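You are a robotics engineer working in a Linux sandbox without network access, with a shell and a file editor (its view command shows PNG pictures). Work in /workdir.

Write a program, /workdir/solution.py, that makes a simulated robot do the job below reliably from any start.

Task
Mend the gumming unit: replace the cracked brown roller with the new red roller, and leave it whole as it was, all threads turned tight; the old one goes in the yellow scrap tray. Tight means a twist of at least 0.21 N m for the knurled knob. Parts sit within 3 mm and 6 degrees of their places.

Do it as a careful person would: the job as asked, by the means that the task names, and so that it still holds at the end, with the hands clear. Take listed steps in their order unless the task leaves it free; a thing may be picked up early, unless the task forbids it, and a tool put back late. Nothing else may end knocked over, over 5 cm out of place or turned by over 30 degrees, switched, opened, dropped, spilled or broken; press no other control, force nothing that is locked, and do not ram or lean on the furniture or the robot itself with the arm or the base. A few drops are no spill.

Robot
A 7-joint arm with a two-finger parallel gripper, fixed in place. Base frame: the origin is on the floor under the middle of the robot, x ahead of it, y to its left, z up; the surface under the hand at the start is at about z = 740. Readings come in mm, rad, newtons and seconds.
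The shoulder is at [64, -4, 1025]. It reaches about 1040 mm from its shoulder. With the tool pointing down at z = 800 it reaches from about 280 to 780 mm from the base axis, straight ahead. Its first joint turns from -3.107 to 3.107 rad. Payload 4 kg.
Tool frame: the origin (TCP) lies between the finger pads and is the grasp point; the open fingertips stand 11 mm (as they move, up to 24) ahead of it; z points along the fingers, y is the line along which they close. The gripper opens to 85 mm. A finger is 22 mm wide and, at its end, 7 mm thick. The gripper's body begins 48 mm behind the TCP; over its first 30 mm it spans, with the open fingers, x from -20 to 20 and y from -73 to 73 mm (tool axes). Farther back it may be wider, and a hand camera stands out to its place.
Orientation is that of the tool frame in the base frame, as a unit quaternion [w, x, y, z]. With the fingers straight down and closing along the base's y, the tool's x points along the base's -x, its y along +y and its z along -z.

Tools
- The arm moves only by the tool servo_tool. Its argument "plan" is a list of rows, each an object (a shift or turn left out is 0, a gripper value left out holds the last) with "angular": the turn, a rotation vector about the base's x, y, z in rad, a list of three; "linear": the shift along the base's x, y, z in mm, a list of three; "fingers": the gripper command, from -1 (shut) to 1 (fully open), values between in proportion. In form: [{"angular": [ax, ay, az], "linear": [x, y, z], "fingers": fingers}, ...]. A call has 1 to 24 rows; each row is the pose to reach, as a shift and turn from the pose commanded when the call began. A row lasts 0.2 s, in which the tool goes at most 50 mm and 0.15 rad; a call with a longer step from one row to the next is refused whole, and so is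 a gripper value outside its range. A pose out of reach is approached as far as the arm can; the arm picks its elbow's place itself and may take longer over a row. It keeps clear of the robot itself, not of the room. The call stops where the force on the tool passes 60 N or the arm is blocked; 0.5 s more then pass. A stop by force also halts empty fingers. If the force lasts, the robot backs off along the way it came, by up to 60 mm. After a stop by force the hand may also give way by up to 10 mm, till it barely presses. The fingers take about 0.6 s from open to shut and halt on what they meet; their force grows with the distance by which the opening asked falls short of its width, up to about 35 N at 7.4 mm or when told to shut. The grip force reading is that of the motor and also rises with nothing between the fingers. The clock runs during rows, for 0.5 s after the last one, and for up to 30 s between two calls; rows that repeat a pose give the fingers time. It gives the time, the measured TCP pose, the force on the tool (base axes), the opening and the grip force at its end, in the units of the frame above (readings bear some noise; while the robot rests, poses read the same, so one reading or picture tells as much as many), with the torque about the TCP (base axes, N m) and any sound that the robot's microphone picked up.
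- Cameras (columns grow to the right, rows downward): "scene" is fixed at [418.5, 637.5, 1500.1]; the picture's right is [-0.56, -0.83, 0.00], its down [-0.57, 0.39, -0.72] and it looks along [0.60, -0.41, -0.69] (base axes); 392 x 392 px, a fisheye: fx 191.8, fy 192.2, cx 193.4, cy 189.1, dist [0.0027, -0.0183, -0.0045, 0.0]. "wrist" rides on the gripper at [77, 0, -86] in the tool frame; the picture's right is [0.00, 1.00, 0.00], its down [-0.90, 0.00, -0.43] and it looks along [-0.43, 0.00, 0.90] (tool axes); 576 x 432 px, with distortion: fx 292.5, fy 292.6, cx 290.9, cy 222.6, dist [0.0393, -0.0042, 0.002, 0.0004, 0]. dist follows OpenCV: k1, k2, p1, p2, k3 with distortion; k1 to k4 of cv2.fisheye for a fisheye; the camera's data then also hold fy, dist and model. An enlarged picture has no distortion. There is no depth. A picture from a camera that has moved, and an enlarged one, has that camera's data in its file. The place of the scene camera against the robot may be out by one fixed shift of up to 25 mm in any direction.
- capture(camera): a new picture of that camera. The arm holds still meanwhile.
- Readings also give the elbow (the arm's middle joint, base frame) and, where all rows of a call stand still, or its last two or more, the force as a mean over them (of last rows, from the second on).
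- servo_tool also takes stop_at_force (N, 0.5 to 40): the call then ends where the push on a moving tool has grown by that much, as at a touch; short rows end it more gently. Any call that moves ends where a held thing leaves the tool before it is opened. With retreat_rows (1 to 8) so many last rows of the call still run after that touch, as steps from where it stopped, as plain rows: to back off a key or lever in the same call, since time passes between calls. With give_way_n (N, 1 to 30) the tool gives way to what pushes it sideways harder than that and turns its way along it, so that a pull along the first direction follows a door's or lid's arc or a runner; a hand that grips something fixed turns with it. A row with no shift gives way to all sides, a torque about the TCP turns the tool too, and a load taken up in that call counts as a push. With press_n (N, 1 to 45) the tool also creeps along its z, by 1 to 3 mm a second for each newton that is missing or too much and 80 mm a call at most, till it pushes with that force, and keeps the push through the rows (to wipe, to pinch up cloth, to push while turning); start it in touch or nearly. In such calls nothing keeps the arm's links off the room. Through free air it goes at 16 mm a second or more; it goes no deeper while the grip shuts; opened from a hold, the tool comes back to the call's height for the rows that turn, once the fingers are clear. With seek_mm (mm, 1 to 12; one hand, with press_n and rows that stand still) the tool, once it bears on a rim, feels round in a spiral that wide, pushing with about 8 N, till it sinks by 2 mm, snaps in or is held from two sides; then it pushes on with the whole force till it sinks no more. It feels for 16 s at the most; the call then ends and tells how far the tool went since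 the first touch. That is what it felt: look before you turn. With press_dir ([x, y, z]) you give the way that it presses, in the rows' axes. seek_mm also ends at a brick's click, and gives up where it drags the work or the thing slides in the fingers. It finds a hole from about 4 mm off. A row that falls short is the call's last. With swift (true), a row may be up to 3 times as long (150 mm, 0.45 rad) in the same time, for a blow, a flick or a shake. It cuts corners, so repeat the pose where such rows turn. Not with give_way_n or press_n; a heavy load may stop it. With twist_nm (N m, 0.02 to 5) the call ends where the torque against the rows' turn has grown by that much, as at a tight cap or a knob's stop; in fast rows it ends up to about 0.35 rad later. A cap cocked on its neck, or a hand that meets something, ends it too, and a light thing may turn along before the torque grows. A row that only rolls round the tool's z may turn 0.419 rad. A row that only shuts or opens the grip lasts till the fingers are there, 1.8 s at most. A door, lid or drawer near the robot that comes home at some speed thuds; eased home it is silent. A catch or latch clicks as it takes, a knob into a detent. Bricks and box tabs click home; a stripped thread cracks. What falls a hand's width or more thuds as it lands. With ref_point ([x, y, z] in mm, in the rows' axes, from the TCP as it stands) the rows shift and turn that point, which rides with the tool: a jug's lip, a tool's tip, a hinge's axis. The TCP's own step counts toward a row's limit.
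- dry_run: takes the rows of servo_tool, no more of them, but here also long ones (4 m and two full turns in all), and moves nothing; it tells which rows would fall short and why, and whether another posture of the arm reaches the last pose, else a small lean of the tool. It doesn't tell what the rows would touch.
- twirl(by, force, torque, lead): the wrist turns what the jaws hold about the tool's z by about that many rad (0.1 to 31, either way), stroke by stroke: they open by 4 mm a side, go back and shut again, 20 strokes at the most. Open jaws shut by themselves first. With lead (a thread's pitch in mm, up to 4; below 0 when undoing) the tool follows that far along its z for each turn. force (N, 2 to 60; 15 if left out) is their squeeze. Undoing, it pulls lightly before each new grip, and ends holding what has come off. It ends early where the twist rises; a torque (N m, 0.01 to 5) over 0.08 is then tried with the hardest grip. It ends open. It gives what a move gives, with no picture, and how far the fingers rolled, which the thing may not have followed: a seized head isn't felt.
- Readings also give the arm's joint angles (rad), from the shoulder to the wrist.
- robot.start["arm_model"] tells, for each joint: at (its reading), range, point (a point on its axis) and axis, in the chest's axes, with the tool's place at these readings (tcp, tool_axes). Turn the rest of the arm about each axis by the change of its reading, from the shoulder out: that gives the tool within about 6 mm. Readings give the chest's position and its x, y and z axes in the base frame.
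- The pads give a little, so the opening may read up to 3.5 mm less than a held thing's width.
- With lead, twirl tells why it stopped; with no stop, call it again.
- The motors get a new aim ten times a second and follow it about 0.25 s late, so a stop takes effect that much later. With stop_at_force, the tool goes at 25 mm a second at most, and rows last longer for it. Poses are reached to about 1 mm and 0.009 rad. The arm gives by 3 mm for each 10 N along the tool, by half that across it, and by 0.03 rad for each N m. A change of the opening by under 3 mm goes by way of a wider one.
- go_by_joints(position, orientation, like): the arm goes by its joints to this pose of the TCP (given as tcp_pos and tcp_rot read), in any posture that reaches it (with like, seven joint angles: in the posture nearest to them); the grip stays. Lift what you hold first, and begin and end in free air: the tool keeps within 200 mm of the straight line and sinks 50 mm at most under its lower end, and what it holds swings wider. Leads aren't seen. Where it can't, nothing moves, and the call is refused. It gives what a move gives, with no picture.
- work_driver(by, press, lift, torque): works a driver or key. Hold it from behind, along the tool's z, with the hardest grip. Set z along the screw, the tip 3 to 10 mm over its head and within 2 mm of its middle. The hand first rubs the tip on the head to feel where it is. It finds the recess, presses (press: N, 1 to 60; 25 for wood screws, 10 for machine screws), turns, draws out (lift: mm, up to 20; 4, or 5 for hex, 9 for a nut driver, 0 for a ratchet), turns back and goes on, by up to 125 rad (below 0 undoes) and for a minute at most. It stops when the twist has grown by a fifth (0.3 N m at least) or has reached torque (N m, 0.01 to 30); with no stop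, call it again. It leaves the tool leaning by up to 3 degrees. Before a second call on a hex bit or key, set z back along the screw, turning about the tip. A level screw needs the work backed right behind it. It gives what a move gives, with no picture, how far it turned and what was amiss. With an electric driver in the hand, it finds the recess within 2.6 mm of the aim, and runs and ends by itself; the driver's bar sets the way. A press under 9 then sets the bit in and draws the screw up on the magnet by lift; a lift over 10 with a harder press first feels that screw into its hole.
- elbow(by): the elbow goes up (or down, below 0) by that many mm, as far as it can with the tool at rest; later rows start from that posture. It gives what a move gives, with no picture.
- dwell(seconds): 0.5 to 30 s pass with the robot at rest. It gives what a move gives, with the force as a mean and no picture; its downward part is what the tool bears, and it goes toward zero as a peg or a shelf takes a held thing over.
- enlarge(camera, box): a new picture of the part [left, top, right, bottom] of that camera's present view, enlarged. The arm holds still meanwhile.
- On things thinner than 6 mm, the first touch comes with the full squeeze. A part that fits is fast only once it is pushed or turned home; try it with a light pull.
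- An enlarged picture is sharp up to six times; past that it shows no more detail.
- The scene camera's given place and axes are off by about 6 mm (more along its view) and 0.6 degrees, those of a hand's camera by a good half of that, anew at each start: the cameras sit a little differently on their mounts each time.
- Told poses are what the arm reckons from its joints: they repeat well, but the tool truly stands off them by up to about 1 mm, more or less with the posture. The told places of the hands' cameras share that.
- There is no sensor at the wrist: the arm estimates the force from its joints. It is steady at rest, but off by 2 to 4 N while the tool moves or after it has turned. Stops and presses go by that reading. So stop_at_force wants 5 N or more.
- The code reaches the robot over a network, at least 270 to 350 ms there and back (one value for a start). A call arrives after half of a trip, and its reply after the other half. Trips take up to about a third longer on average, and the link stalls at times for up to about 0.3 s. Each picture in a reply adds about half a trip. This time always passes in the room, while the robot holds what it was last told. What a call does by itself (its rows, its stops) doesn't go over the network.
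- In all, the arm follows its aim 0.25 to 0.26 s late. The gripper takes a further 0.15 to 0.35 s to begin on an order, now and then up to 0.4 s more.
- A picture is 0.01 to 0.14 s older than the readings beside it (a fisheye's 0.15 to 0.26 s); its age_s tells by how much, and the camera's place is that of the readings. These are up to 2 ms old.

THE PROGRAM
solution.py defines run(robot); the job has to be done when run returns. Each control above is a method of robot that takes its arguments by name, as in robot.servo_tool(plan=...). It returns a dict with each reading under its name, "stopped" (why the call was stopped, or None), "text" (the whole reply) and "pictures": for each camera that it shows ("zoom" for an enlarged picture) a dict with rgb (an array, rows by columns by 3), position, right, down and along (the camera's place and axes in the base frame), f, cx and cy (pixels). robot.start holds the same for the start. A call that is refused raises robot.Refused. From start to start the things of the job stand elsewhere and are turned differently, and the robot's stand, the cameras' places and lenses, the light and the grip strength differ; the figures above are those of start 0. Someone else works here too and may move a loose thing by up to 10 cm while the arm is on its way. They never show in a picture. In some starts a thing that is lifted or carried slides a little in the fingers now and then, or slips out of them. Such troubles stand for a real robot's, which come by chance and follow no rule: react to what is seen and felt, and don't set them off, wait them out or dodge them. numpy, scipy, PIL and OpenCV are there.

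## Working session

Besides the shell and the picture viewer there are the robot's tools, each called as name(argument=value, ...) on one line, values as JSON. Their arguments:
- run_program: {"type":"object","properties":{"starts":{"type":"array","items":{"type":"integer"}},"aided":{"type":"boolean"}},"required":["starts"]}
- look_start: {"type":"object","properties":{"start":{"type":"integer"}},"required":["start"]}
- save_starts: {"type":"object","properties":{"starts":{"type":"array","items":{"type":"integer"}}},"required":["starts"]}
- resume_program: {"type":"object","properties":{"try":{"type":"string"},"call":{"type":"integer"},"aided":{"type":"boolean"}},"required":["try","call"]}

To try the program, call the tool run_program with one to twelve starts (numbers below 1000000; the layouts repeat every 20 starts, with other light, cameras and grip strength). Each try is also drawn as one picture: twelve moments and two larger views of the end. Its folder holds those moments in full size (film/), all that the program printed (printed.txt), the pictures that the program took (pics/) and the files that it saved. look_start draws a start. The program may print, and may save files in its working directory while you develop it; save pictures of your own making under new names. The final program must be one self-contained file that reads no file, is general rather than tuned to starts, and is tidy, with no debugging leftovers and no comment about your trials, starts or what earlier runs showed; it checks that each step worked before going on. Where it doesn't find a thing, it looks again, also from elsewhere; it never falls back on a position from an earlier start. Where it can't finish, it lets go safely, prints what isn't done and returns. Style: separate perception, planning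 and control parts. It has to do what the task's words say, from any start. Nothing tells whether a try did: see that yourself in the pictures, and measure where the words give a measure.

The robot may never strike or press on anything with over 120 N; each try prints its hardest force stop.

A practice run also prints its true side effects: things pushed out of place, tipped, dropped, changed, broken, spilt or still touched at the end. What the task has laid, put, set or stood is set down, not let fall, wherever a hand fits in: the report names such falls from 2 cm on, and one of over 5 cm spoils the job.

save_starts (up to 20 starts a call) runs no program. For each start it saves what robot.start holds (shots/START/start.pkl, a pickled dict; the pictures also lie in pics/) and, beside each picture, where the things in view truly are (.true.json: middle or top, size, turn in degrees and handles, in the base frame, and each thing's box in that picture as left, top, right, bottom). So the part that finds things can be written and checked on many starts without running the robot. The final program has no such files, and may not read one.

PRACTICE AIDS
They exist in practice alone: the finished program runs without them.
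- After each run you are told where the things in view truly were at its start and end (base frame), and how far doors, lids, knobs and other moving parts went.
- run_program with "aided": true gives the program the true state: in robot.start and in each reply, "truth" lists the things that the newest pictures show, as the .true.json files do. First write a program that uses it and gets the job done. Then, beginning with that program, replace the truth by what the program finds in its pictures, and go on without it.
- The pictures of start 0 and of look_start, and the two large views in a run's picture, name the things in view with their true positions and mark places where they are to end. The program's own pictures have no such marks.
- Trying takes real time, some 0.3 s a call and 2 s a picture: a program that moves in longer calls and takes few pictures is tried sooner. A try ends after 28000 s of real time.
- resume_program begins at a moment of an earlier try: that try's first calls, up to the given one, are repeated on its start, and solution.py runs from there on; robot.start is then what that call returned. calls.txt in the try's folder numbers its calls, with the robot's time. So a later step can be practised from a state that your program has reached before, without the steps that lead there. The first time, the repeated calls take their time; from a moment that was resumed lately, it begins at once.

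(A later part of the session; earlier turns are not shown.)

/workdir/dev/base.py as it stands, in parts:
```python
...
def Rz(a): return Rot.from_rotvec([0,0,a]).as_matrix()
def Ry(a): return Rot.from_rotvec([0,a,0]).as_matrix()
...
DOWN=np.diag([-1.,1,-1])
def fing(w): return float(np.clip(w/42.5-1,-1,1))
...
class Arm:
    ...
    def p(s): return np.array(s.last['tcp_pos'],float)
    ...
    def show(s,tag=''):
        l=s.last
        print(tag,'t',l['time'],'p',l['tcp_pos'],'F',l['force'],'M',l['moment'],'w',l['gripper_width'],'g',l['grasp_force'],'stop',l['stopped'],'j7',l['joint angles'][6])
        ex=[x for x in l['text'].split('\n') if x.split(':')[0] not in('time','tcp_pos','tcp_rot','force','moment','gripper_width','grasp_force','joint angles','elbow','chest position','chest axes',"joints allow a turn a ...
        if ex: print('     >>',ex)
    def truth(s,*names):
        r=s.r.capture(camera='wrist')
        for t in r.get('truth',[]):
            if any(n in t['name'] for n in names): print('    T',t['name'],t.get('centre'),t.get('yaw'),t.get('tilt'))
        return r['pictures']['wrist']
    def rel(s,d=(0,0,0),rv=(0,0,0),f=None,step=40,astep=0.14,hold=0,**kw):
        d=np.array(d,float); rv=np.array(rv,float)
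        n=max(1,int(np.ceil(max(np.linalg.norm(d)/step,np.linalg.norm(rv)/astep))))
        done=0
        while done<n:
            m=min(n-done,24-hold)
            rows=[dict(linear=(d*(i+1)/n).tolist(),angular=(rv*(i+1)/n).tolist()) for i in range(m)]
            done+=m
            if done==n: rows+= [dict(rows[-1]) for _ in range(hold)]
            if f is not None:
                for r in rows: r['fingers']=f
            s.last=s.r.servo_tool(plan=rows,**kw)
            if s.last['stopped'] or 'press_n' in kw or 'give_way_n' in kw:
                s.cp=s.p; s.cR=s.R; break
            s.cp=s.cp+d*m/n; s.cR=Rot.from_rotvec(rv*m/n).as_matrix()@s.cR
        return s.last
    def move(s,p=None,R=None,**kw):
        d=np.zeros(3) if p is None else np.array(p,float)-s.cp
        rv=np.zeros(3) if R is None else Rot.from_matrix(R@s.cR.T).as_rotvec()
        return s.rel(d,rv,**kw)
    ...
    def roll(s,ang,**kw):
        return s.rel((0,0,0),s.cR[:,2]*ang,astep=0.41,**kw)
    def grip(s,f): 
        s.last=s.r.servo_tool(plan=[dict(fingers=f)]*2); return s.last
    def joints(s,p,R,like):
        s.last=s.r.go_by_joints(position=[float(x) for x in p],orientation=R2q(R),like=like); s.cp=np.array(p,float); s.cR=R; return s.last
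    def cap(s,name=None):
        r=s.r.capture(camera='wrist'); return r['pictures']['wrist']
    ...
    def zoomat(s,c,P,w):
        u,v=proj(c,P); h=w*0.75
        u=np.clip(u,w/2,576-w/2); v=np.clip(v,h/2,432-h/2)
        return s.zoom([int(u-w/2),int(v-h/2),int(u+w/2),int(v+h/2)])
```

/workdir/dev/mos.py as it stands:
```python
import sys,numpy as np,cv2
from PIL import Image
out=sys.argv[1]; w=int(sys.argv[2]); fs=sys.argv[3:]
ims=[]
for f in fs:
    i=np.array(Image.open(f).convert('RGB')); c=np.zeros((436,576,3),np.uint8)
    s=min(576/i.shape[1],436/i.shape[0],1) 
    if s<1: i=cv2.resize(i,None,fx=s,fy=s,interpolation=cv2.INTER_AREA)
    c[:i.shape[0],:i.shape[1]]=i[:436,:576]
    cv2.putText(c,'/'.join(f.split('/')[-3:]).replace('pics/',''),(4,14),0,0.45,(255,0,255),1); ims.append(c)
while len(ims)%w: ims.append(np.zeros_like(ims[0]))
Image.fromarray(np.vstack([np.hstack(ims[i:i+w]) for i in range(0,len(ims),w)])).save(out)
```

resume_program(try="runs/007_start4", call=115, aided=true)

```text
start 4: the program ran to its end; ended at 411 s after 78 calls; force stops 0; side effects: none; picture: runs/008_start4/film.png
truly, at the start (base frame, mm): red roller middle [644.0, -346.0, 764.0], turned -25.0 degrees; blue roller middle [580.0, -90.0, 814.0], turned -90.0 degrees; bearing keeper middle [580.0, 15.0, 833.0], turned -90.0 degrees; bearing keeper middle [580.0, -195.0, 833.0], turned -90.0 degrees; knurled knob middle [553.0, 15.0, 849.0], turned -90.0 degrees; knurled knob middle [553.0, -195.0, 849.0], turned -90.0 degrees; cracked brown roller middle [580.0, -90.0, 778.0], turned -90.0 degrees; scrap top [640.0, 250.0, 744.0], turned -90.0 degrees; roller frame middle [580.0, -90.0, 796.0], turned -90.0 degrees
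truly, at the end (base frame, mm): red roller middle [644.0, -346.0, 764.0], turned -25.0 degrees; blue roller middle [420.0, -109.0, 758.0], turned -90.0 degrees; bearing keeper middle [541.0, 120.0, 747.0], turned -90.0 degrees; bearing keeper middle [640.0, 119.0, 747.0], turned -90.0 degrees; knurled knob middle [440.0, 69.0, 749.0], turned 88.0 degrees; knurled knob middle [439.0, 130.0, 749.0], turned 94.0 degrees; cracked brown roller middle [639.0, 250.0, 762.0], turned 0.0 degrees; scrap top [640.0, 250.0, 744.0], turned -90.0 degrees; roller frame middle [580.0, -90.0, 796.0], turned -90.0 degrees; roller leaflet middle [893.0, -63.0, 873.0], turned -83.0 degrees; roller cradle middle [661.0, -384.0, 755.0], turned 2.0 degrees; yellow scrap tray middle [640.0, 250.0, 755.0], turned -90.0 degrees
 t 350.8 p [580.6, -86.8, 922.9] F [-1.4, 0.2, -5.1] M [-0.12, -0.16, 0.02] w 35.5 g 40.0 stop None j7 -1.415
     >> ['mean force: [-1.34, 0.16, -5.02]']
touch t 358.0 p [420.3, -106.9, 767.6] F [1.2, -0.1, -3.9] M [0.04, 0.06, -0.03] w 35.5 g 39.3 stop stopped in row 11: the force on the tool changed by as much as was asked; the commanded pose now lies on the row's line, as far along as the tool got j7 -1.424
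     >> ["stopped in row 11: the force on the tool changed by as much as was asked; the commanded pose now lies on the row's line, as far along as the tool got"]
open t 359.6 p [420.3, -106.8, 767.6] F [0.8, -0.9, 0.2] M [-0.01, 0.14, 0.07] w 56.4 g 0.1 stop None j7 -1.424
     >> ['mean force: [0.72, -0.75, -0.29]']
    T red roller [644.0, -346.0, 764.0] -25.0 0
    T blue roller [420.0, -109.0, 758.0] -90.0 0
    T cracked brown roller [580.0, -90.0, 778.0] -90.0 0
    T roller frame [580.0, -90.0, 796.0] -90.0 0
    T roller cradle [661.0, -384.0, 755.0] 2.0 0
down t 371.5 p [579.4, -86.7, 786.7] F [-1.5, -0.6, -0.3] M [0.02, -0.14, -0.09] w 55.9 g 0.0 stop None j7 -1.414
shut t 373.8 p [579.8, -87.0, 787.4] F [-0.9, -0.5, -0.4] M [0.04, -0.08, -0.19] w 35.5 g 39.9 stop None j7 -1.414
     >> ['mean force: [-0.76, -0.54, -0.4]']
pull t 380.3 p [579.8, -87.2, 877.0] F [0.2, -0.3, -4.1] M [0.24, 0.17, 0.03] w 35.5 g 39.8 stop None j7 -1.403
    T red roller [644.0, -346.0, 764.0] -25.0 0
    T blue roller [420.0, -109.0, 758.0] -90.0 0
    T cracked brown roller [579.0, -90.0, 927.0] -90.0 0
    T roller frame [580.0, -90.0, 796.0] -90.0 0
    T roller leaflet [893.0, -63.0, 873.0] -83.0 0
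    T roller cradle [661.0, -384.0, 755.0] 2.0 0
touch t 390.4 p [636.4, 250.5, 771.4] F [0.0, 0.7, 0.6] M [0.03, -0.14, 0.07] w 35.5 g 39.6 stop stopped in row 12: the force on the tool changed by as much as was asked; the commanded pose now lies on the row's line, as far along as the tool got j7 -0.546
     >> ["stopped in row 12: the force on the tool changed by as much as was asked; the commanded pose now lies on the row's line, as far along as the tool got"]
open t 392.0 p [636.5, 250.5, 771.6] F [0.2, -0.3, 1.6] M [0.16, -0.06, 0.08] w 50.3 g 0.0 stop None j7 -0.546
     >> ['mean force: [0.23, 0.14, 1.12]']
    T red roller [644.0, -346.0, 764.0] -25.0 0
    T blue roller [420.0, -109.0, 758.0] -90.0 0
    T cracked brown roller [639.0, 250.0, 762.0] 0.0 0
    T roller frame [580.0, -90.0, 796.0] -90.0 0
    T roller leaflet [893.0, -63.0, 873.0] -83.0 0
```

```bash
cd /workdir; D=$(ls -d runs/* | tail -1); cat $D/printed.txt | grep -v ">>" | cut -c1-130 | head -30; tail -2 $D/calls.txt; ls $D/pics | grep png | tr '\n' ' '
```

```text
j t 286.4 p [500.3, -0.5, 1000.7] F [-0.6, -0.1, -1.6] M [0.13, -0.13, -0.06] w 45.2 g 0.0 stop None j7 0.024
down t 290.7 p [579.5, 14.7, 857.9] F [-0.5, 0.4, -0.7] M [-0.04, -0.17, -0.03] w 30.4 g 0.0 stop None j7 0.005
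shut t 292.4 p [579.4, 15.1, 857.9] F [-0.5, 1.2, -0.6] M [0.04, 0.02, -0.11] w 15.6 g 39.8 stop None j7 0.007
pull t 295.7 p [580.5, 15.0, 887.9] F [0.4, 0.5, -0.6] M [0.06, -0.07, 0.03] w 15.6 g 40.0 stop None j7 0.002
    T bearing keeper [581.0, 15.0, 893.0] -90.0 0
    T bearing keeper [580.0, -195.0, 833.0] -90.0 0
touch t 304.3 p [540.1, 119.9, 771.9] F [-1.6, 0.4, 0.8] M [-0.11, -0.3, -0.19] w 15.6 g 40.0 stop stopped in row 12: the force on
open t 305.9 p [540.1, 119.9, 771.9] F [-1.4, 0.7, 0.7] M [-0.16, -0.29, -0.23] w 30.4 g 0.0 stop None j7 -0.216
    T bearing keeper [541.0, 120.0, 747.0] -90.0 0
    T bearing keeper [580.0, -195.0, 833.0] -90.0 0
down t 314.6 p [579.5, -195.1, 856.7] F [-0.7, -0.4, 0.5] M [-0.07, -0.28, -0.2] w 30.4 g 0.0 stop None j7 0.401
shut t 316.5 p [579.8, -195.2, 857.5] F [0.6, 0.8, 0.8] M [0.02, -0.09, -0.2] w 15.6 g 40.0 stop None j7 0.401
pull t 319.8 p [580.1, -195.2, 887.7] F [-1.1, -0.2, -1.8] M [0.1, -0.03, 0.16] w 15.6 g 40.2 stop None j7 0.398
    T bearing keeper [541.0, 120.0, 747.0] -90.0 0
    T bearing keeper [580.0, -195.0, 893.0] -90.0 0
touch t 329.9 p [639.8, 119.6, 771.1] F [1.0, 0.4, 0.9] M [-0.25, 0.24, 0.09] w 15.6 g 39.9 stop stopped in row 12: the force on t
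open t 331.6 p [640.0, 119.6, 771.1] F [1.1, 0.8, 0.6] M [-0.23, 0.25, 0.07] w 30.4 g 0.0 stop None j7 -0.171
    T bearing keeper [541.0, 120.0, 747.0] -90.0 0
    T bearing keeper [640.0, 119.0, 747.0] -90.0 0
R1 [[-0.   -1.   -0.  ]
 [-0.96  0.   -0.3 ]
 [ 0.3   0.   -0.96]]
down t 340.9 p [580.2, -87.2, 823.2] F [2.8, 1.7, 0.0] M [-0.44, 0.23, -0.05] w 56.4 g 0.2 stop None j7 -1.429
shut t 343.1 p [580.1, -87.2, 823.6] F [2.6, 1.7, 0.2] M [-0.52, 0.23, 0.06] w 35.5 g 40.2 stop None j7 -1.428
pull t 347.4 p [581.1, -87.0, 883.4] F [-0.4, 0.4, -5.8] M [-0.17, -0.04, -0.18] w 35.5 g 40.1 stop None j7 -1.421
    T red roller [644.0, -346.0, 764.0] -25.0 0
    T blue roller [580.0, -90.0, 913.0] -90.0 0
    T cracked brown roller [580.0, -90.0, 778.0] -90.0 0
    T roller frame [580.0, -90.0, 796.0] -90.0 0
    T roller leaflet [893.0, -63.0, 873.0] -83.0 0
192 410.7 s servo_tool
193 411.0 s capture
148_wrist.png 151_wrist.png 152_zoom.png 155_wrist.png 158_wrist.png 159_zoom.png 167_wrist.png 169_wrist.png 170_zoom.png 174_wrist.png 177_wrist.png 178_zoom.png 186_wrist.png 188_wrist.png 191_wrist.png 194_wrist.png 196_zoom.png 204_wrist.png 206_wrist.png 210_wrist.png 211_zoom.png 214_wrist.png 222_wrist.png 224_wrist.png 225_zoom.png 227_wrist.png 229_wrist.png 230_zoom.png 232_wrist.png 
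```

```bash
cd /workdir; P=runs/008_start4/pics; python3 dev/mos.py pics/m.png 3 $P/{152_zoom,159_zoom,191_wrist,196_zoom,206_wrist,211_zoom,225_zoom,230_zoom,232_wrist}.png
```

```text
(no output)
```

View /workdir/pics/m.png

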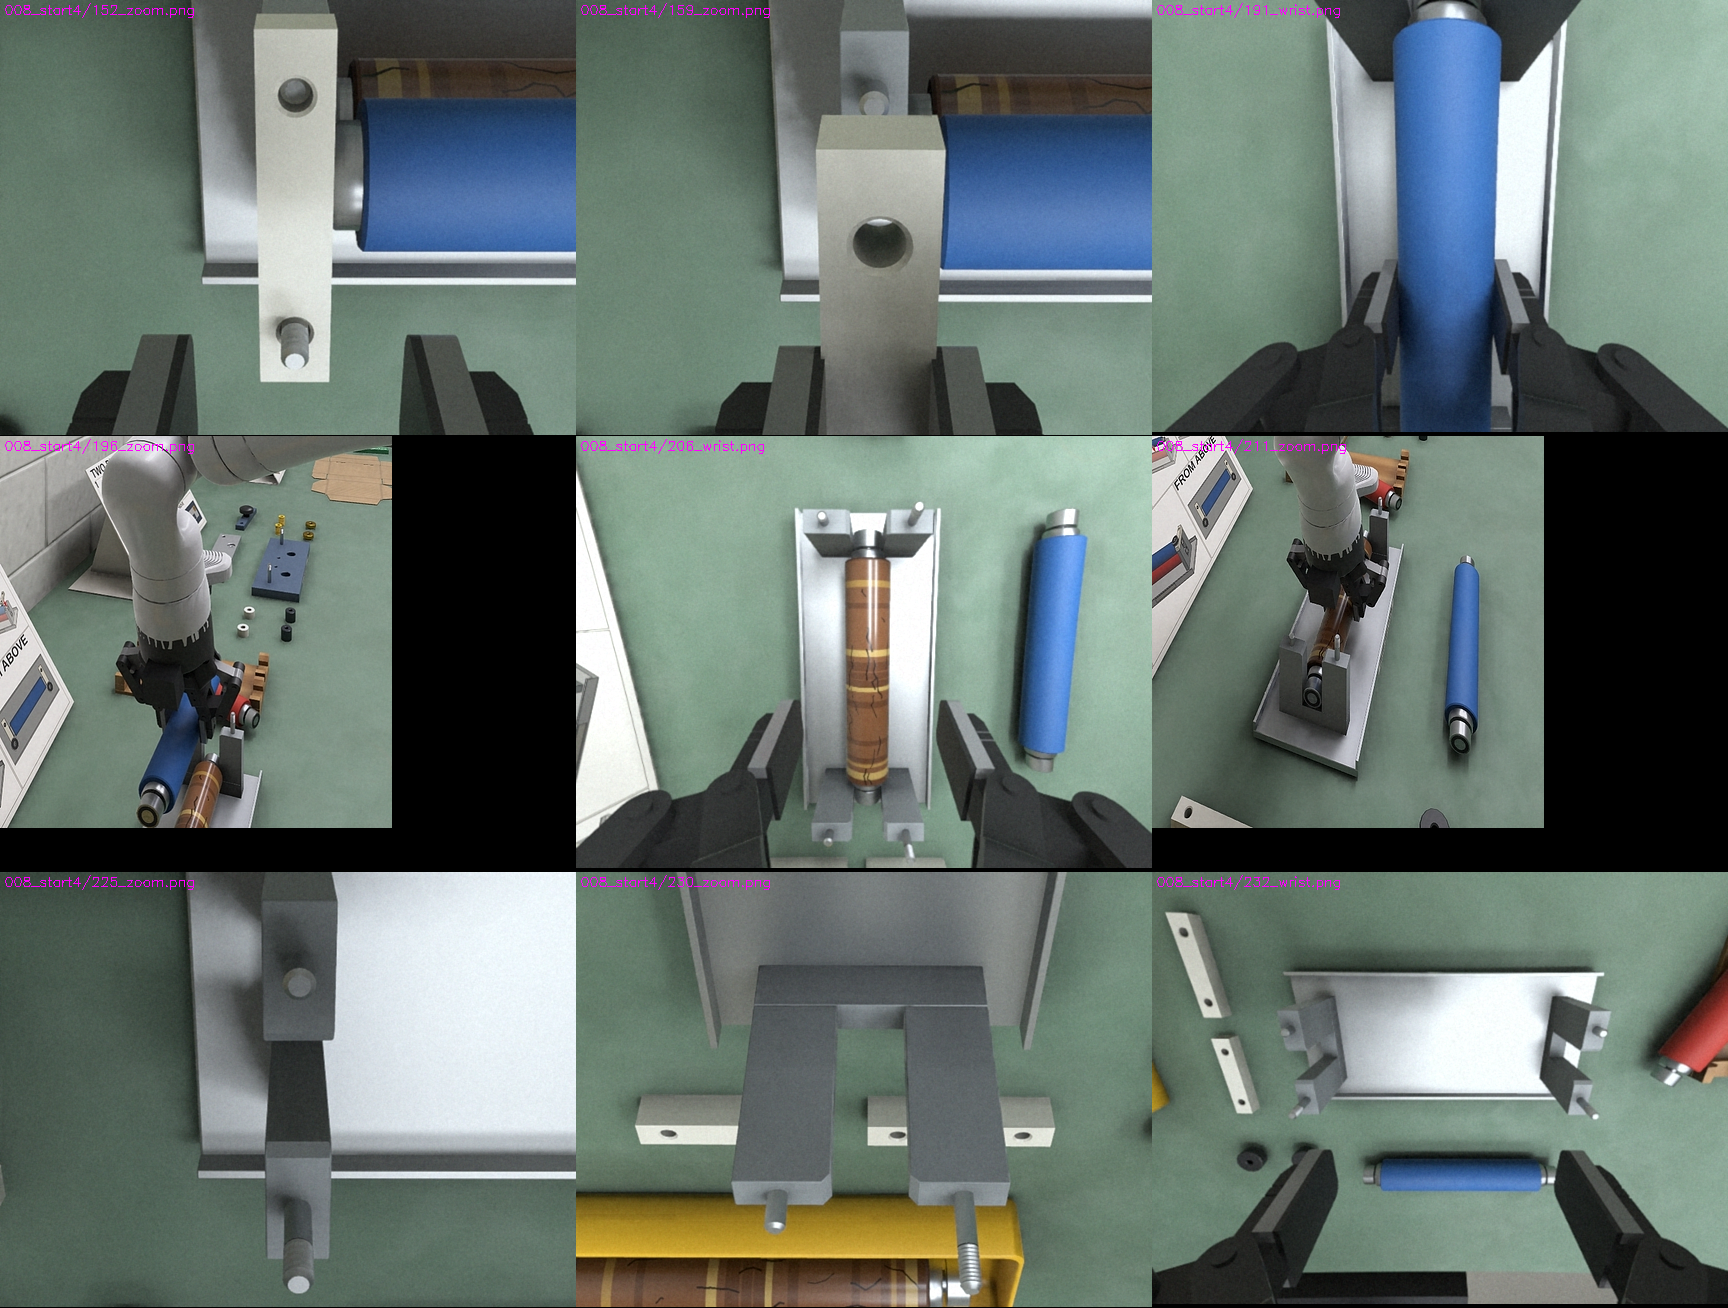

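```bash
cd /workdir; cat > dev/e7.py <<'E'
R0=Rz(np.pi)@DOWN
def run(robot):
    a=Arm(robot)
    R1=Rz(np.pi/2)@Ry(0.3)@DOWN; z=R1[:,2]
    a.joints([500,0,1000],R1,[0,0.3,0,1.5,0,1.3,-1.5])
    C=np.array([420,-109.4,758.])
    a.move(C-10*z+[0,0,100],R1,f=fing(56)); c=a.cap(); a.zoomat(c,C+[0,-95,0],110)
    a.move(C-10*z,step=15); a.grip(-1); a.show('shut')
    a.rel([0,0,150]); c=a.cap(); a.zoomat(c,C+[0,-90,150],130)
    T=np.array([580,-90,778.])-10*z
    for off in ([0,0,0],[2,0,0],[-3,0,0],[0,1,0],[0,-1,0],[0,2,0],[0,-2,0],[0,3.5,0]):
        a.move(T+off+[0,0,75],R1,hold=1); a.show('hover')
        a.rel([0,0,-42],step=3,stop_at_force=10); print(off,a.p-T); a.show('  in')
        a.truth('blue','frame')
        a.rel([0,0,T[2]+75-a.cp[2]],step=15)
    a.move(T+[0,0,75],R1,hold=1)
    a.rel([0,0,-70],step=5,stop_at_force=10); a.show('in')
    a.rel([0,0,-10],step=1.5,stop_at_force=8); a.show('in'); print(a.p-T)
    for d in ([0,1,0],[0,-1,0],[1,0,0],[-1,0,0]):
        a.rel([0,0,3]); a.rel(np.array(d)*5,step=0.5,stop_at_force=6); print(d,a.p-T); a.show('side'); a.move(T)
    a.grip(fing(52)); a.rel([0,0,120]); a.truth('blue','frame')
E
cat dev/base.py dev/e7.py > solution.py
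```

```text
(no output)
```

resume_program(try="runs/008_start4", call=193, aided=true)

```text
start 4: the program ran to its end; ended at 517 s after 59 calls; force stops 0; side effects: none; picture: runs/009_start4/film.png
truly, at the start (base frame, mm): red roller middle [644.0, -346.0, 764.0], turned -25.0 degrees; blue roller middle [580.0, -90.0, 814.0], turned -90.0 degrees; bearing keeper middle [580.0, 15.0, 833.0], turned -90.0 degrees; bearing keeper middle [580.0, -195.0, 833.0], turned -90.0 degrees; knurled knob middle [553.0, 15.0, 849.0], turned -90.0 degrees; knurled knob middle [553.0, -195.0, 849.0], turned -90.0 degrees; cracked brown roller middle [580.0, -90.0, 778.0], turned -90.0 degrees; scrap top [640.0, 250.0, 744.0], turned -90.0 degrees; roller frame middle [580.0, -90.0, 796.0], turned -90.0 degrees
truly, at the end (base frame, mm): red roller middle [644.0, -346.0, 764.0], turned -25.0 degrees; blue roller middle [579.0, -91.0, 778.0], turned -90.0 degrees; bearing keeper middle [541.0, 120.0, 747.0], turned -90.0 degrees; bearing keeper middle [640.0, 119.0, 747.0], turned -90.0 degrees; knurled knob middle [440.0, 69.0, 749.0], turned 88.0 degrees; knurled knob middle [439.0, 130.0, 749.0], turned 94.0 degrees; cracked brown roller middle [640.0, 250.0, 762.0], turned 0.0 degrees; roller frame middle [579.0, -90.0, 796.0], turned -90.0 degrees; roller leaflet middle [893.0, -63.0, 873.0], turned -83.0 degrees; roller cradle middle [661.0, -384.0, 755.0], turned 2.0 degrees; yellow scrap tray middle [640.0, 250.0, 755.0], turned -90.0 degrees
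-1.752
     >> ["stopped in row 14: the force on the tool changed by as much as was asked; the commanded pose now lies on the row's line, as far along as the tool got"]
in t 491.7 p [578.9, -87.1, 799.0] F [2.6, 0.6, -3.0] M [0.13, -0.07, -0.04] w 35.5 g 39.2 stop stopped in row 5: the force on the tool changed by as much as was asked; the commanded pose now lies on the row's line, as far along as the tool got j7 -1.752
     >> ["stopped in row 5: the force on the tool changed by as much as was asked; the commanded pose now lies on the row's line, as far along as the tool got"]
[-1.1  -0.06 11.45]
[0, 1, 0] [-1.    2.14 13.05]
side t 495.6 p [579.0, -84.9, 800.6] F [4.0, -0.5, -4.5] M [0.03, -0.01, -0.03] w 35.5 g 39.9 stop stopped in row 10: the force on the tool changed by as much as was asked; the commanded pose now lies on the row's line, as far along as the tool got j7 -1.77
     >> ["stopped in row 10: the force on the tool changed by as much as was asked; the commanded pose now lies on the row's line, as far along as the tool got"]
[0, -1, 0] [-1.1  -0.06  4.45]
side t 500.9 p [578.9, -87.1, 792.0] F [2.0, -0.6, -1.8] M [0.39, 0.05, 0.01] w 35.5 g 39.8 stop stopped in row 10: the force on the tool changed by as much as was asked; the commanded pose now lies on the row's line, as far along as the tool got j7 -1.758
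     >> ["stopped in row 10: the force on the tool changed by as much as was asked; the commanded pose now lies on the row's line, as far along as the tool got"]
[1, 0, 0] [-0.2   0.44  3.85]
side t 505.5 p [579.8, -86.6, 791.4] F [0.1, -0.1, -2.2] M [0.12, 0.17, 0.06] w 35.5 g 39.4 stop stopped in row 8: the force on the tool changed by as much as was asked; the commanded pose now lies on the row's line, as far along as the tool got j7 -1.751
     >> ["stopped in row 8: the force on the tool changed by as much as was asked; the commanded pose now lies on the row's line, as far along as the tool got"]
[-1, 0, 0] [-1.1   0.44  2.95]
side t 510.8 p [578.9, -86.6, 790.5] F [0.4, -0.6, -2.8] M [0.48, -0.14, 0.28] w 35.5 g 39.1 stop stopped in row 10: the force on the tool changed by as much as was asked; the commanded pose now lies on the row's line, as far along as the tool got j7 -1.756
     >> ["stopped in row 10: the force on the tool changed by as much as was asked; the commanded pose now lies on the row's line, as far along as the tool got"]
    T blue roller [579.0, -91.0, 778.0] -90.0 0
    T roller frame [579.0, -90.0, 796.0] -90.0 0
```

```bash
cd /workdir; D=$(ls -d runs/* | tail -1); cat $D/printed.txt | grep -v ">>" | cut -c1-125 | head -42; tail -2 $D/calls.txt; ls $D/pics | grep png | tr '\n' ' '
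```

```text
shut t 424.9 p [421.0, -106.9, 767.8] F [1.3, -0.4, -0.8] M [-0.14, -0.21, -0.05] w 35.5 g 39.9 stop None j7 -1.902
hover t 430.5 p [579.7, -87.0, 862.7] F [0.4, 1.2, -6.4] M [-0.33, -0.09, 0.09] w 35.5 g 39.5 stop None j7 -1.719
[0, 0, 0] [ 0.1  -0.16 33.35]
  in t 434.1 p [580.1, -87.2, 820.9] F [1.7, 1.0, -3.1] M [-0.1, 0.29, -0.11] w 35.5 g 39.5 stop None j7 -1.745
    T blue roller [580.0, -91.0, 811.0] -90.0 0
    T roller frame [580.0, -90.0, 796.0] -90.0 0
hover t 437.5 p [581.8, -87.0, 863.1] F [0.8, 0.7, -5.3] M [-0.2, 0.2, -0.13] w 35.5 g 39.8 stop None j7 -1.71
[2, 0, 0] [ 0.8   0.14 34.35]
  in t 441.1 p [580.8, -86.9, 821.9] F [-3.4, -0.2, -0.4] M [0.5, -0.06, 0.37] w 35.5 g 40.3 stop None j7 -1.733
    T blue roller [580.0, -91.0, 812.0] -90.0 0
    T roller frame [580.0, -90.0, 796.0] -90.0 0
hover t 444.3 p [577.3, -87.5, 863.1] F [-0.2, -0.1, -2.9] M [0.19, -0.06, 0.04] w 35.5 g 39.6 stop None j7 -1.721
[-3, 0, 0] [-0.3   0.04 35.15]
  in t 448.3 p [579.7, -87.0, 822.7] F [4.0, -0.8, -3.9] M [0.12, 0.22, -0.05] w 35.5 g 39.6 stop stopped in row 14: the forc
    T blue roller [579.0, -91.0, 813.0] -90.0 0
    T roller frame [580.0, -90.0, 796.0] -90.0 0
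hover t 451.4 p [577.1, -86.4, 862.9] F [0.4, -1.5, -4.6] M [0.16, 0.22, -0.01] w 35.5 g 39.9 stop None j7 -1.716
[0, 1, 0] [-0.4   0.84 34.45]
  in t 455.1 p [579.6, -86.2, 822.0] F [2.7, 2.0, -2.3] M [-0.4, -0.34, -0.04] w 35.5 g 39.5 stop None j7 -1.745
    T blue roller [579.0, -90.0, 812.0] -90.0 0
    T roller frame [580.0, -90.0, 796.0] -90.0 0
hover t 458.3 p [577.3, -87.8, 862.4] F [-0.5, 1.4, -2.9] M [-0.15, -0.13, -0.12] w 35.5 g 40.1 stop None j7 -1.707
[0, -1, 0] [-0.6  -0.06 34.75]
  in t 462.0 p [579.4, -87.1, 822.3] F [4.9, 0.4, -3.1] M [-0.2, 0.12, 0.2] w 35.5 g 39.9 stop None j7 -1.735
    T blue roller [579.0, -91.0, 812.0] -90.0 0
    T roller frame [580.0, -90.0, 796.0] -90.0 0
hover t 465.3 p [577.3, -85.0, 863.3] F [0.1, 0.0, -4.1] M [0.06, 0.05, 0.05] w 35.5 g 39.5 stop None j7 -1.721
[0, 2, 0] [-0.7   1.94 34.25]
  in t 468.9 p [579.3, -85.1, 821.8] F [4.2, 1.0, -2.7] M [-0.22, 0.16, 0.32] w 35.5 g 39.4 stop None j7 -1.745
    T blue roller [579.0, -89.0, 812.0] -90.0 0
    T roller frame [580.0, -90.0, 796.0] -90.0 0
hover t 472.2 p [576.7, -89.0, 862.6] F [0.4, 1.1, -3.9] M [-0.26, 0.09, 0.05] w 35.5 g 39.1 stop None j7 -1.707
[0, -2, 0] [-0.7  -2.06 38.15]
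  in t 475.8 p [579.3, -89.1, 825.7] F [1.7, -1.0, 2.8] M [-0.58, -0.17, 0.19] w 35.5 g 39.5 stop None j7 -1.754
    T blue roller [579.0, -93.0, 816.0] -90.0 8
    T roller frame [579.0, -90.0, 796.0] -90.0 0
hover t 479.0 p [577.3, -83.6, 863.2] F [-1.3, -0.3, -5.4] M [0.18, -0.37, -0.03] w 35.5 g 39.9 stop None j7 -1.728
[0, 3.5, 0] [-0.8   2.54 35.05]
  in t 482.6 p [579.2, -84.5, 822.6] F [5.1, -2.2, 0.0] M [0.05, 0.2, 0.16] w 35.5 g 39.1 stop None j7 -1.752
    T blue roller [579.0, -88.0, 813.0] -90.0 7
    T roller frame [579.0, -90.0, 796.0] -90.0 0
in t 489.8 p [579.0, -87.1, 799.4] F [3.2, 0.3, -4.5] M [0.12, -0.05, -0.15] w 35.5 g 39.8 stop stopped in row 14: the force 
251 516.1 s servo_tool
252 516.5 s capture
234_wrist.png 238_wrist.png 239_zoom.png 243_wrist.png 244_zoom.png 247_wrist.png 252_wrist.png 256_wrist.png 260_wrist.png 264_wrist.png 269_wrist.png 273_wrist.png 277_wrist.png 298_wrist.png 
```

```bash
cd /workdir; python3 - <<'E'
s=open('dev/base.py').read()
s=s.replace("""            if s.last['stopped'] or""","""            if s.last['stopped'] and 'lies on the row' in s.last['stopped'] and np.linalg.norm(d)>0 and np.linalg.norm(rv)<0.02:
                u=d/np.linalg.norm(d); s.cp=s.cp+u*((s.p-s.cp)@u); break
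            if s.last['stopped'] or""")
s=s.replace("'stop',l['stopped']","'stop',(l['stopped'] or '')[:60]").replace("if ex: print","ex=[x for x in ex if 'mean force' not in x and 'lies on the row' not in x]\n        if ex: print")
open('dev/base.py','w').write(s)
E
cat > dev/e8.py <<'E'
R0=Rz(np.pi)@DOWN
def run(robot):
    a=Arm(robot)
    a.joints([500,0,1000],R0,[0,0.3,0,1.5,0,1.3,0])
    C=np.array([540.5,120,767.])
    a.move(C+[0,0,100],R0,f=fing(30)); c=a.cap(); a.zoomat(c,C-[0,0,13],150)
    a.move(C,step=15); a.grip(-1); a.show('shut')
    a.rel([0,0,150]); c=a.truth('keeper'); a.zoomat(c,C+[10,0,137],250)
    T=np.array([580,15,853.])
    for off in ([0,0,0],[1,0,0],[2,0,0],[-2,0,0],[0,1.5,0],[0,-2.5,0],[3.5,0,0]):
        a.move(T+off+[0,0,32],R0,hold=1)
        a.rel([0,0,-33],step=2,stop_at_force=8); print(off,a.p-T); a.show('  in')
        a.truth('keeper')
        a.rel([0,0,T[2]+32-a.cp[2]],step=15)
    a.move(T+[0,0,32],R0,hold=1)
    a.rel([0,0,-34],step=2,stop_at_force=8); a.show('in')
    a.grip(fing(26)); a.rel([0,0,80]); a.truth('keeper','frame')
    C=np.array([440,69.3,766.])
    a.move(C+[0,0,160],R0,f=fing(42));a.move(C+[0,0,70]); c=a.cap(); a.zoomat(c,C-[0,0,8],110)
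    a.move(C,step=15); a.grip(-1); a.show('shut')
    a.rel([0,0,150]); c=a.truth('knob'); a.zoomat(c,C+[0,0,142],150)
    T=np.array([553,15,872.])
    for off in ([0,0,0],[1,0,0],[2,0,0],[-2,0,0],[0,1.5,0],[0,-2.5,0],[3.5,0,0]):
        a.move(T+off+[0,0,10],R0,hold=1)
        a.rel([0,0,-13],step=1,stop_at_force=6); print(off,a.p-T); a.show('  in')
        a.truth('knob')
        a.rel([0,0,T[2]+10-a.cp[2]],step=15)
    a.move(T+[0,0,10],R0,hold=1)
E
cat dev/base.py dev/e8.py > solution.py
```

```text
(no output)
```

resume_program(try="runs/008_start4", call=193, aided=true)

```text
start 4: the program ran to its end; ended at 525 s after 80 calls; force stops 0; side effects: gr knob0 is still touched; picture: runs/010_start4/film.png
truly, at the start (base frame, mm): red roller middle [644.0, -346.0, 764.0], turned -25.0 degrees; blue roller middle [580.0, -90.0, 814.0], turned -90.0 degrees; bearing keeper middle [580.0, 15.0, 833.0], turned -90.0 degrees; bearing keeper middle [580.0, -195.0, 833.0], turned -90.0 degrees; knurled knob middle [553.0, 15.0, 849.0], turned -90.0 degrees; knurled knob middle [553.0, -195.0, 849.0], turned -90.0 degrees; cracked brown roller middle [580.0, -90.0, 778.0], turned -90.0 degrees; scrap top [640.0, 250.0, 744.0], turned -90.0 degrees; roller frame middle [580.0, -90.0, 796.0], turned -90.0 degrees
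truly, at the end (base frame, mm): red roller middle [644.0, -346.0, 764.0], turned -25.0 degrees; blue roller middle [420.0, -109.0, 758.0], turned -90.0 degrees; bearing keeper middle [576.0, 14.0, 833.0], turned -89.0 degrees; bearing keeper middle [640.0, 119.0, 747.0], turned -90.0 degrees; knurled knob middle [552.0, 15.0, 865.0], turned 88.0 degrees; knurled knob middle [439.0, 130.0, 749.0], turned 94.0 degrees; cracked brown roller middle [640.0, 250.0, 762.0], turned 0.0 degrees; roller frame middle [578.0, -90.0, 796.0], turned -89.0 degrees; yellow scrap tray middle [640.0, 250.0, 755.0], turned -90.0 degrees; roller leaflet middle [893.0, -63.0, 873.0], turned -83.0 degrees; roller cradle middle [661.0, -384.0, 755.0], turned 2.0 degrees
, 119.0, 747.0] -90.0 0
in t 466.7 p [579.9, 15.5, 853.3] F [-0.8, 0.2, 4.5] M [-0.01, 0.29, 0.17] w 15.6 g 39.6 stop  j7 -0.003
    T bearing keeper [580.0, 15.0, 833.0] -90.0 0
    T bearing keeper [640.0, 119.0, 747.0] -90.0 0
    T roller frame [580.0, -90.0, 796.0] -90.0 0
shut t 479.7 p [440.1, 69.2, 765.9] F [-0.1, 0.7, 0.8] M [-0.12, 0.16, 0.14] w 28.1 g 40.2 stop  j7 -0.164
    T knurled knob [439.0, 69.0, 899.0] 88.0 0
    T knurled knob [439.0, 130.0, 749.0] 94.0 0
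[0, 0, 0] [ 0.4  0.3 -0.2]
  in t 487.4 p [553.4, 15.3, 871.8] F [0.0, -2.1, 0.7] M [0.44, -0.1, 0.05] w 28.1 g 39.9 stop stopped in row 12: the force on the tool changed by as much  j7 -0.009
    T knurled knob [553.0, 15.0, 855.0] 88.0 0
    T knurled knob [439.0, 130.0, 749.0] 94.0 0
[1, 0, 0] [1.  0.3 5. ]
  in t 493.2 p [554.0, 15.3, 877.0] F [-0.4, 1.6, 0.1] M [-0.15, 0.18, 0.02] w 28.1 g 39.4 stop stopped in row 10: the force on the tool changed by as much  j7 -0.01
    T knurled knob [554.0, 15.0, 860.0] 88.0 0
    T knurled knob [439.0, 130.0, 749.0] 94.0 0
[2, 0, 0] [ 1.9 -0.4  5.1]
  in t 498.7 p [554.9, 14.6, 877.1] F [0.1, -0.7, 1.9] M [0.18, -0.01, -0.15] w 28.1 g 39.6 stop stopped in row 9: the force on the tool changed by as much a j7 -0.009
    T knurled knob [555.0, 15.0, 860.0] 88.0 0
    T knurled knob [439.0, 130.0, 749.0] 94.0 0
[-2, 0, 0] [-1.9 -0.1  0.1]
  in t 505.3 p [551.1, 14.9, 872.1] F [0.3, -1.5, 0.7] M [0.24, -0.01, -0.11] w 28.1 g 39.0 stop stopped in row 13: the force on the tool changed by as much  j7 -0.009
    T knurled knob [551.0, 15.0, 855.0] 88.0 0
    T knurled knob [439.0, 130.0, 749.0] 94.0 0
[0, 1.5, 0] [0.2 1.4 5. ]
  in t 510.9 p [553.2, 16.4, 877.0] F [-0.9, -0.1, 0.4] M [0.03, -0.17, 0.04] w 28.1 g 39.5 stop stopped in row 9: the force on the tool changed by as much a j7 -0.012
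    T knurled knob [553.0, 16.0, 860.0] 88.0 0
    T knurled knob [439.0, 130.0, 749.0] 94.0 0
[0, -2.5, 0] [ 0.5 -2.4  4.8]
  in t 516.0 p [553.5, 12.6, 876.8] F [-1.7, -0.6, 1.7] M [0.13, 0.0, 0.04] w 28.1 g 39.5 stop stopped in row 7: the force on the tool changed by as much a j7 -0.005
    T knurled knob [553.0, 12.0, 860.0] 88.0 0
    T knurled knob [439.0, 130.0, 749.0] 94.0 0
[3.5, 0, 0] [3.8 0.3 4.9]
  in t 521.9 p [556.8, 15.3, 876.9] F [0.9, -0.9, 0.6] M [0.2, 0.11, 0.03] w 28.1 g 40.4 stop stopped in row 11: the force on the tool changed by as much  j7 -0.01
    T knurled knob [556.0, 15.0, 860.0] 88.0 0
    T knurled knob [439.0, 130.0, 749.0] 94.0 0
```

```bash
cd /workdir; D=$(ls -d runs/* | tail -1); cat $D/printed.txt | grep -v "640.0, 119.0\|439.0, 130"| cut -c1-150 | head -32; tail -2 $D/calls.txt; ls $D/pics | grep zoom.png | tr '\n' ' '
```

```text
shut t 419.4 p [540.1, 120.2, 767.0] F [0.1, -0.2, -1.2] M [0.07, -0.01, 0.03] w 15.6 g 39.8 stop  j7 -0.215
    T bearing keeper [541.0, 120.0, 897.0] -90.0 0
[0, 0, 0] [-0.1  0.2 13.7]
  in t 427.3 p [579.9, 15.2, 866.7] F [0.3, -0.2, 0.4] M [0.09, 0.21, -0.1] w 15.6 g 40.2 stop stopped in row 13: the force on the tool changed by as 
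    T bearing keeper [581.0, 15.0, 847.0] -90.0 0
[1, 0, 0] [ 1.3  0.5 25.3]
  in t 432.6 p [581.3, 15.5, 878.3] F [2.1, 0.1, 1.6] M [0.05, 0.29, 0.0] w 15.6 g 40.2 stop stopped in row 7: the force on the tool changed by as muc
    T bearing keeper [582.0, 15.0, 858.0] -90.0 0
[2, 0, 0] [ 2.4  0.7 25.2]
  in t 437.9 p [582.4, 15.7, 878.2] F [0.4, 0.1, 0.9] M [0.03, 0.05, 0.04] w 15.6 g 39.3 stop stopped in row 7: the force on the tool changed by as mu
    T bearing keeper [583.0, 16.0, 858.0] -90.0 0
[-2, 0, 0] [-1.3  0.1 14.3]
  in t 444.1 p [578.7, 15.1, 867.3] F [1.5, 0.4, 3.0] M [0.01, 0.06, 0.01] w 15.6 g 39.5 stop stopped in row 12: the force on the tool changed by as m
    T bearing keeper [579.0, 15.0, 847.0] -90.0 0
[0, 1.5, 0] [ 0.3  2.  25.3]
  in t 449.4 p [580.3, 17.0, 878.3] F [0.5, 2.0, 1.0] M [-0.16, 0.3, -0.06] w 15.6 g 39.8 stop stopped in row 7: the force on the tool changed by as m
    T bearing keeper [581.0, 17.0, 858.0] -90.0 0
[0, -2.5, 0] [ 0.2 -2.4 25.3]
  in t 454.6 p [580.2, 12.6, 878.3] F [-0.2, -1.2, 1.4] M [0.05, -0.07, -0.08] w 15.6 g 39.5 stop stopped in row 7: the force on the tool changed by a
    T bearing keeper [581.0, 12.0, 858.0] -90.0 0
[3.5, 0, 0] [ 3.9  0.8 25.2]
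  in t 459.7 p [583.9, 15.8, 878.2] F [1.7, 1.4, 1.7] M [-0.31, 0.15, 0.06] w 15.6 g 40.4 stop stopped in row 7: the force on the tool changed by as m
    T bearing keeper [584.0, 16.0, 858.0] -90.0 0
in t 466.7 p [579.9, 15.5, 853.3] F [-0.8, 0.2, 4.5] M [-0.01, 0.29, 0.17] w 15.6 g 39.6 stop  j7 -0.003
    T bearing keeper [580.0, 15.0, 833.0] -90.0 0
    T roller frame [580.0, -90.0, 796.0] -90.0 0
shut t 479.7 p [440.1, 69.2, 765.9] F [-0.1, 0.7, 0.8] M [-0.12, 0.16, 0.14] w 28.1 g 40.2 stop  j7 -0.164
    T knurled knob [439.0, 69.0, 899.0] 88.0 0
[0, 0, 0] [ 0.4  0.3 -0.2]
  in t 487.4 p [553.4, 15.3, 871.8] F [0.0, -2.1, 0.7] M [0.44, -0.1, 0.05] w 28.1 g 39.9 stop stopped in row 12: the force on the tool changed by as 
    T knurled knob [553.0, 15.0, 855.0] 88.0 0
[1, 0, 0] [1.  0.3 5. ]
272 523.4 s servo_tool
273 524.6 s servo_tool
239_zoom.png 244_zoom.png 283_zoom.png 289_zoom.png 
```

```bash
cd /workdir; cat > dev/e9.py <<'E'
R0=Rz(np.pi)@DOWN
def mean(a,t):
    a.last=a.r.dwell(seconds=1); a.show(t)
def run(robot):
    a=Arm(robot); a.cp=np.array([553,15,a.p[2]]); a.cR=R0
    a.show('begin')
    a.grip(fing(38)); a.truth('knob')
    a.rel([0,0,-0.5]); a.roll(-2.2)
    tot=0
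    for i in range(10):
        a.grip(-1); a.show('shut')
        r=a.rel([0,0,-0.7],a.cR[:,2]*4.4,astep=0.41,twist_nm=0.15) if 0 else a.roll(4.4,twist_nm=0.2)
        a.show('turned'); a.truth('knob')
        if r['stopped'] and i>5: break
        a.grip(fing(38))
        yaw=Rot.from_matrix(a.cR@R0.T).as_rotvec()[2]
        a.roll(yaw); a.move([553,15,871.3-0.7*(i+1)],R0); a.roll(-2.2)
    mean(a,'held')
    for k in range(3):
        a.roll(0.03); mean(a,'more')
    a.grip(fing(38)); mean(a,'released'); a.truth('knob','frame')
    a.last=robot.twirl(by=2,force=30,torque=0.3,lead=1); a.show('twirl');  a.truth('knob','frame')
E
cat dev/base.py dev/e9.py > solution.py; grep -n . runs/010_start4/calls.txt | sed -n '243,250p'
```

```text
243:243 481.7 s capture
244:244 482.2 s enlarge
245:245 484.2 s servo_tool
246:246 487.4 s servo_tool
247:247 487.7 s capture
248:248 489.0 s servo_tool
249:249 490.2 s servo_tool
250:250 493.2 s servo_tool
```

save_starts(starts=[20,21,22,23,24,25,26,27,28,29,30,31,32,33,34,35,36,37,38,39])

```text
shots/20: start.pkl, pics/000_scene.true.json, pics/000_wrist.true.json
shots/21: start.pkl, pics/000_scene.true.json, pics/000_wrist.true.json
shots/22: start.pkl, pics/000_scene.true.json, pics/000_wrist.true.json
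shots/23: start.pkl, pics/000_scene.true.json, pics/000_wrist.true.json
shots/24: start.pkl, pics/000_scene.true.json, pics/000_wrist.true.json
shots/25: start.pkl, pics/000_scene.true.json, pics/000_wrist.true.json
shots/26: start.pkl, pics/000_scene.true.json, pics/000_wrist.true.json
shots/27: start.pkl, pics/000_scene.true.json, pics/000_wrist.true.json
shots/28: start.pkl, pics/000_scene.true.json, pics/000_wrist.true.json
shots/29: start.pkl, pics/000_scene.true.json, pics/000_wrist.true.json
shots/30: start.pkl, pics/000_scene.true.json, pics/000_wrist.true.json
shots/31: start.pkl, pics/000_scene.true.json, pics/000_wrist.true.json
shots/32: start.pkl, pics/000_scene.true.json, pics/000_wrist.true.json
shots/33: start.pkl, pics/000_scene.true.json, pics/000_wrist.true.json
shots/34: start.pkl, pics/000_scene.true.json, pics/000_wrist.true.json
shots/35: start.pkl, pics/000_scene.true.json, pics/000_wrist.true.json
shots/36: start.pkl, pics/000_scene.true.json, pics/000_wrist.true.json
shots/37: start.pkl, pics/000_scene.true.json, pics/000_wrist.true.json
shots/38: start.pkl, pics/000_scene.true.json, pics/000_wrist.true.json
shots/39: start.pkl, pics/000_scene.true.json, pics/000_wrist.true.json
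```

save_starts(starts=[40,41,42,43,44,45,46,47,48,49,50,51,52,53,54,55,56,57,58,59])

```text
shots/40: start.pkl, pics/000_scene.true.json, pics/000_wrist.true.json
shots/41: start.pkl, pics/000_scene.true.json, pics/000_wrist.true.json
shots/42: start.pkl, pics/000_scene.true.json, pics/000_wrist.true.json
shots/43: start.pkl, pics/000_scene.true.json, pics/000_wrist.true.json
shots/44: start.pkl, pics/000_scene.true.json, pics/000_wrist.true.json
shots/45: start.pkl, pics/000_scene.true.json, pics/000_wrist.true.json
shots/46: start.pkl, pics/000_scene.true.json, pics/000_wrist.true.json
shots/47: start.pkl, pics/000_scene.true.json, pics/000_wrist.true.json
shots/48: start.pkl, pics/000_scene.true.json, pics/000_wrist.true.json
shots/49: start.pkl, pics/000_scene.true.json, pics/000_wrist.true.json
shots/50: start.pkl, pics/000_scene.true.json, pics/000_wrist.true.json
shots/51: start.pkl, pics/000_scene.true.json, pics/000_wrist.true.json
shots/52: start.pkl, pics/000_scene.true.json, pics/000_wrist.true.json
shots/53: start.pkl, pics/000_scene.true.json, pics/000_wrist.true.json
shots/54: start.pkl, pics/000_scene.true.json, pics/000_wrist.true.json
shots/55: start.pkl, pics/000_scene.true.json, pics/000_wrist.true.json
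shots/56: start.pkl, pics/000_scene.true.json, pics/000_wrist.true.json
shots/57: start.pkl, pics/000_scene.true.json, pics/000_wrist.true.json
shots/58: start.pkl, pics/000_scene.true.json, pics/000_wrist.true.json
shots/59: start.pkl, pics/000_scene.true.json, pics/000_wrist.true.json
```

save_starts(starts=[60,61,62,63,64,65,66,67,68,69,70,71,72,73,74,75,76,77,78,79])

```text
shots/60: start.pkl, pics/000_scene.true.json, pics/000_wrist.true.json
shots/61: start.pkl, pics/000_scene.true.json, pics/000_wrist.true.json
shots/62: start.pkl, pics/000_scene.true.json, pics/000_wrist.true.json
shots/63: start.pkl, pics/000_scene.true.json, pics/000_wrist.true.json
shots/64: start.pkl, pics/000_scene.true.json, pics/000_wrist.true.json
shots/65: start.pkl, pics/000_scene.true.json, pics/000_wrist.true.json
shots/66: start.pkl, pics/000_scene.true.json, pics/000_wrist.true.json
shots/67: start.pkl, pics/000_scene.true.json, pics/000_wrist.true.json
shots/68: start.pkl, pics/000_scene.true.json, pics/000_wrist.true.json
shots/69: start.pkl, pics/000_scene.true.json, pics/000_wrist.true.json
shots/70: start.pkl, pics/000_scene.true.json, pics/000_wrist.true.json
shots/71: start.pkl, pics/000_scene.true.json, pics/000_wrist.true.json
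shots/72: start.pkl, pics/000_scene.true.json, pics/000_wrist.true.json
shots/73: start.pkl, pics/000_scene.true.json, pics/000_wrist.true.json
shots/74: start.pkl, pics/000_scene.true.json, pics/000_wrist.true.json
shots/75: start.pkl, pics/000_scene.true.json, pics/000_wrist.true.json
shots/76: start.pkl, pics/000_scene.true.json, pics/000_wrist.true.json
shots/77: start.pkl, pics/000_scene.true.json, pics/000_wrist.true.json
shots/78: start.pkl, pics/000_scene.true.json, pics/000_wrist.true.json
shots/79: start.pkl, pics/000_scene.true.json, pics/000_wrist.true.json
```

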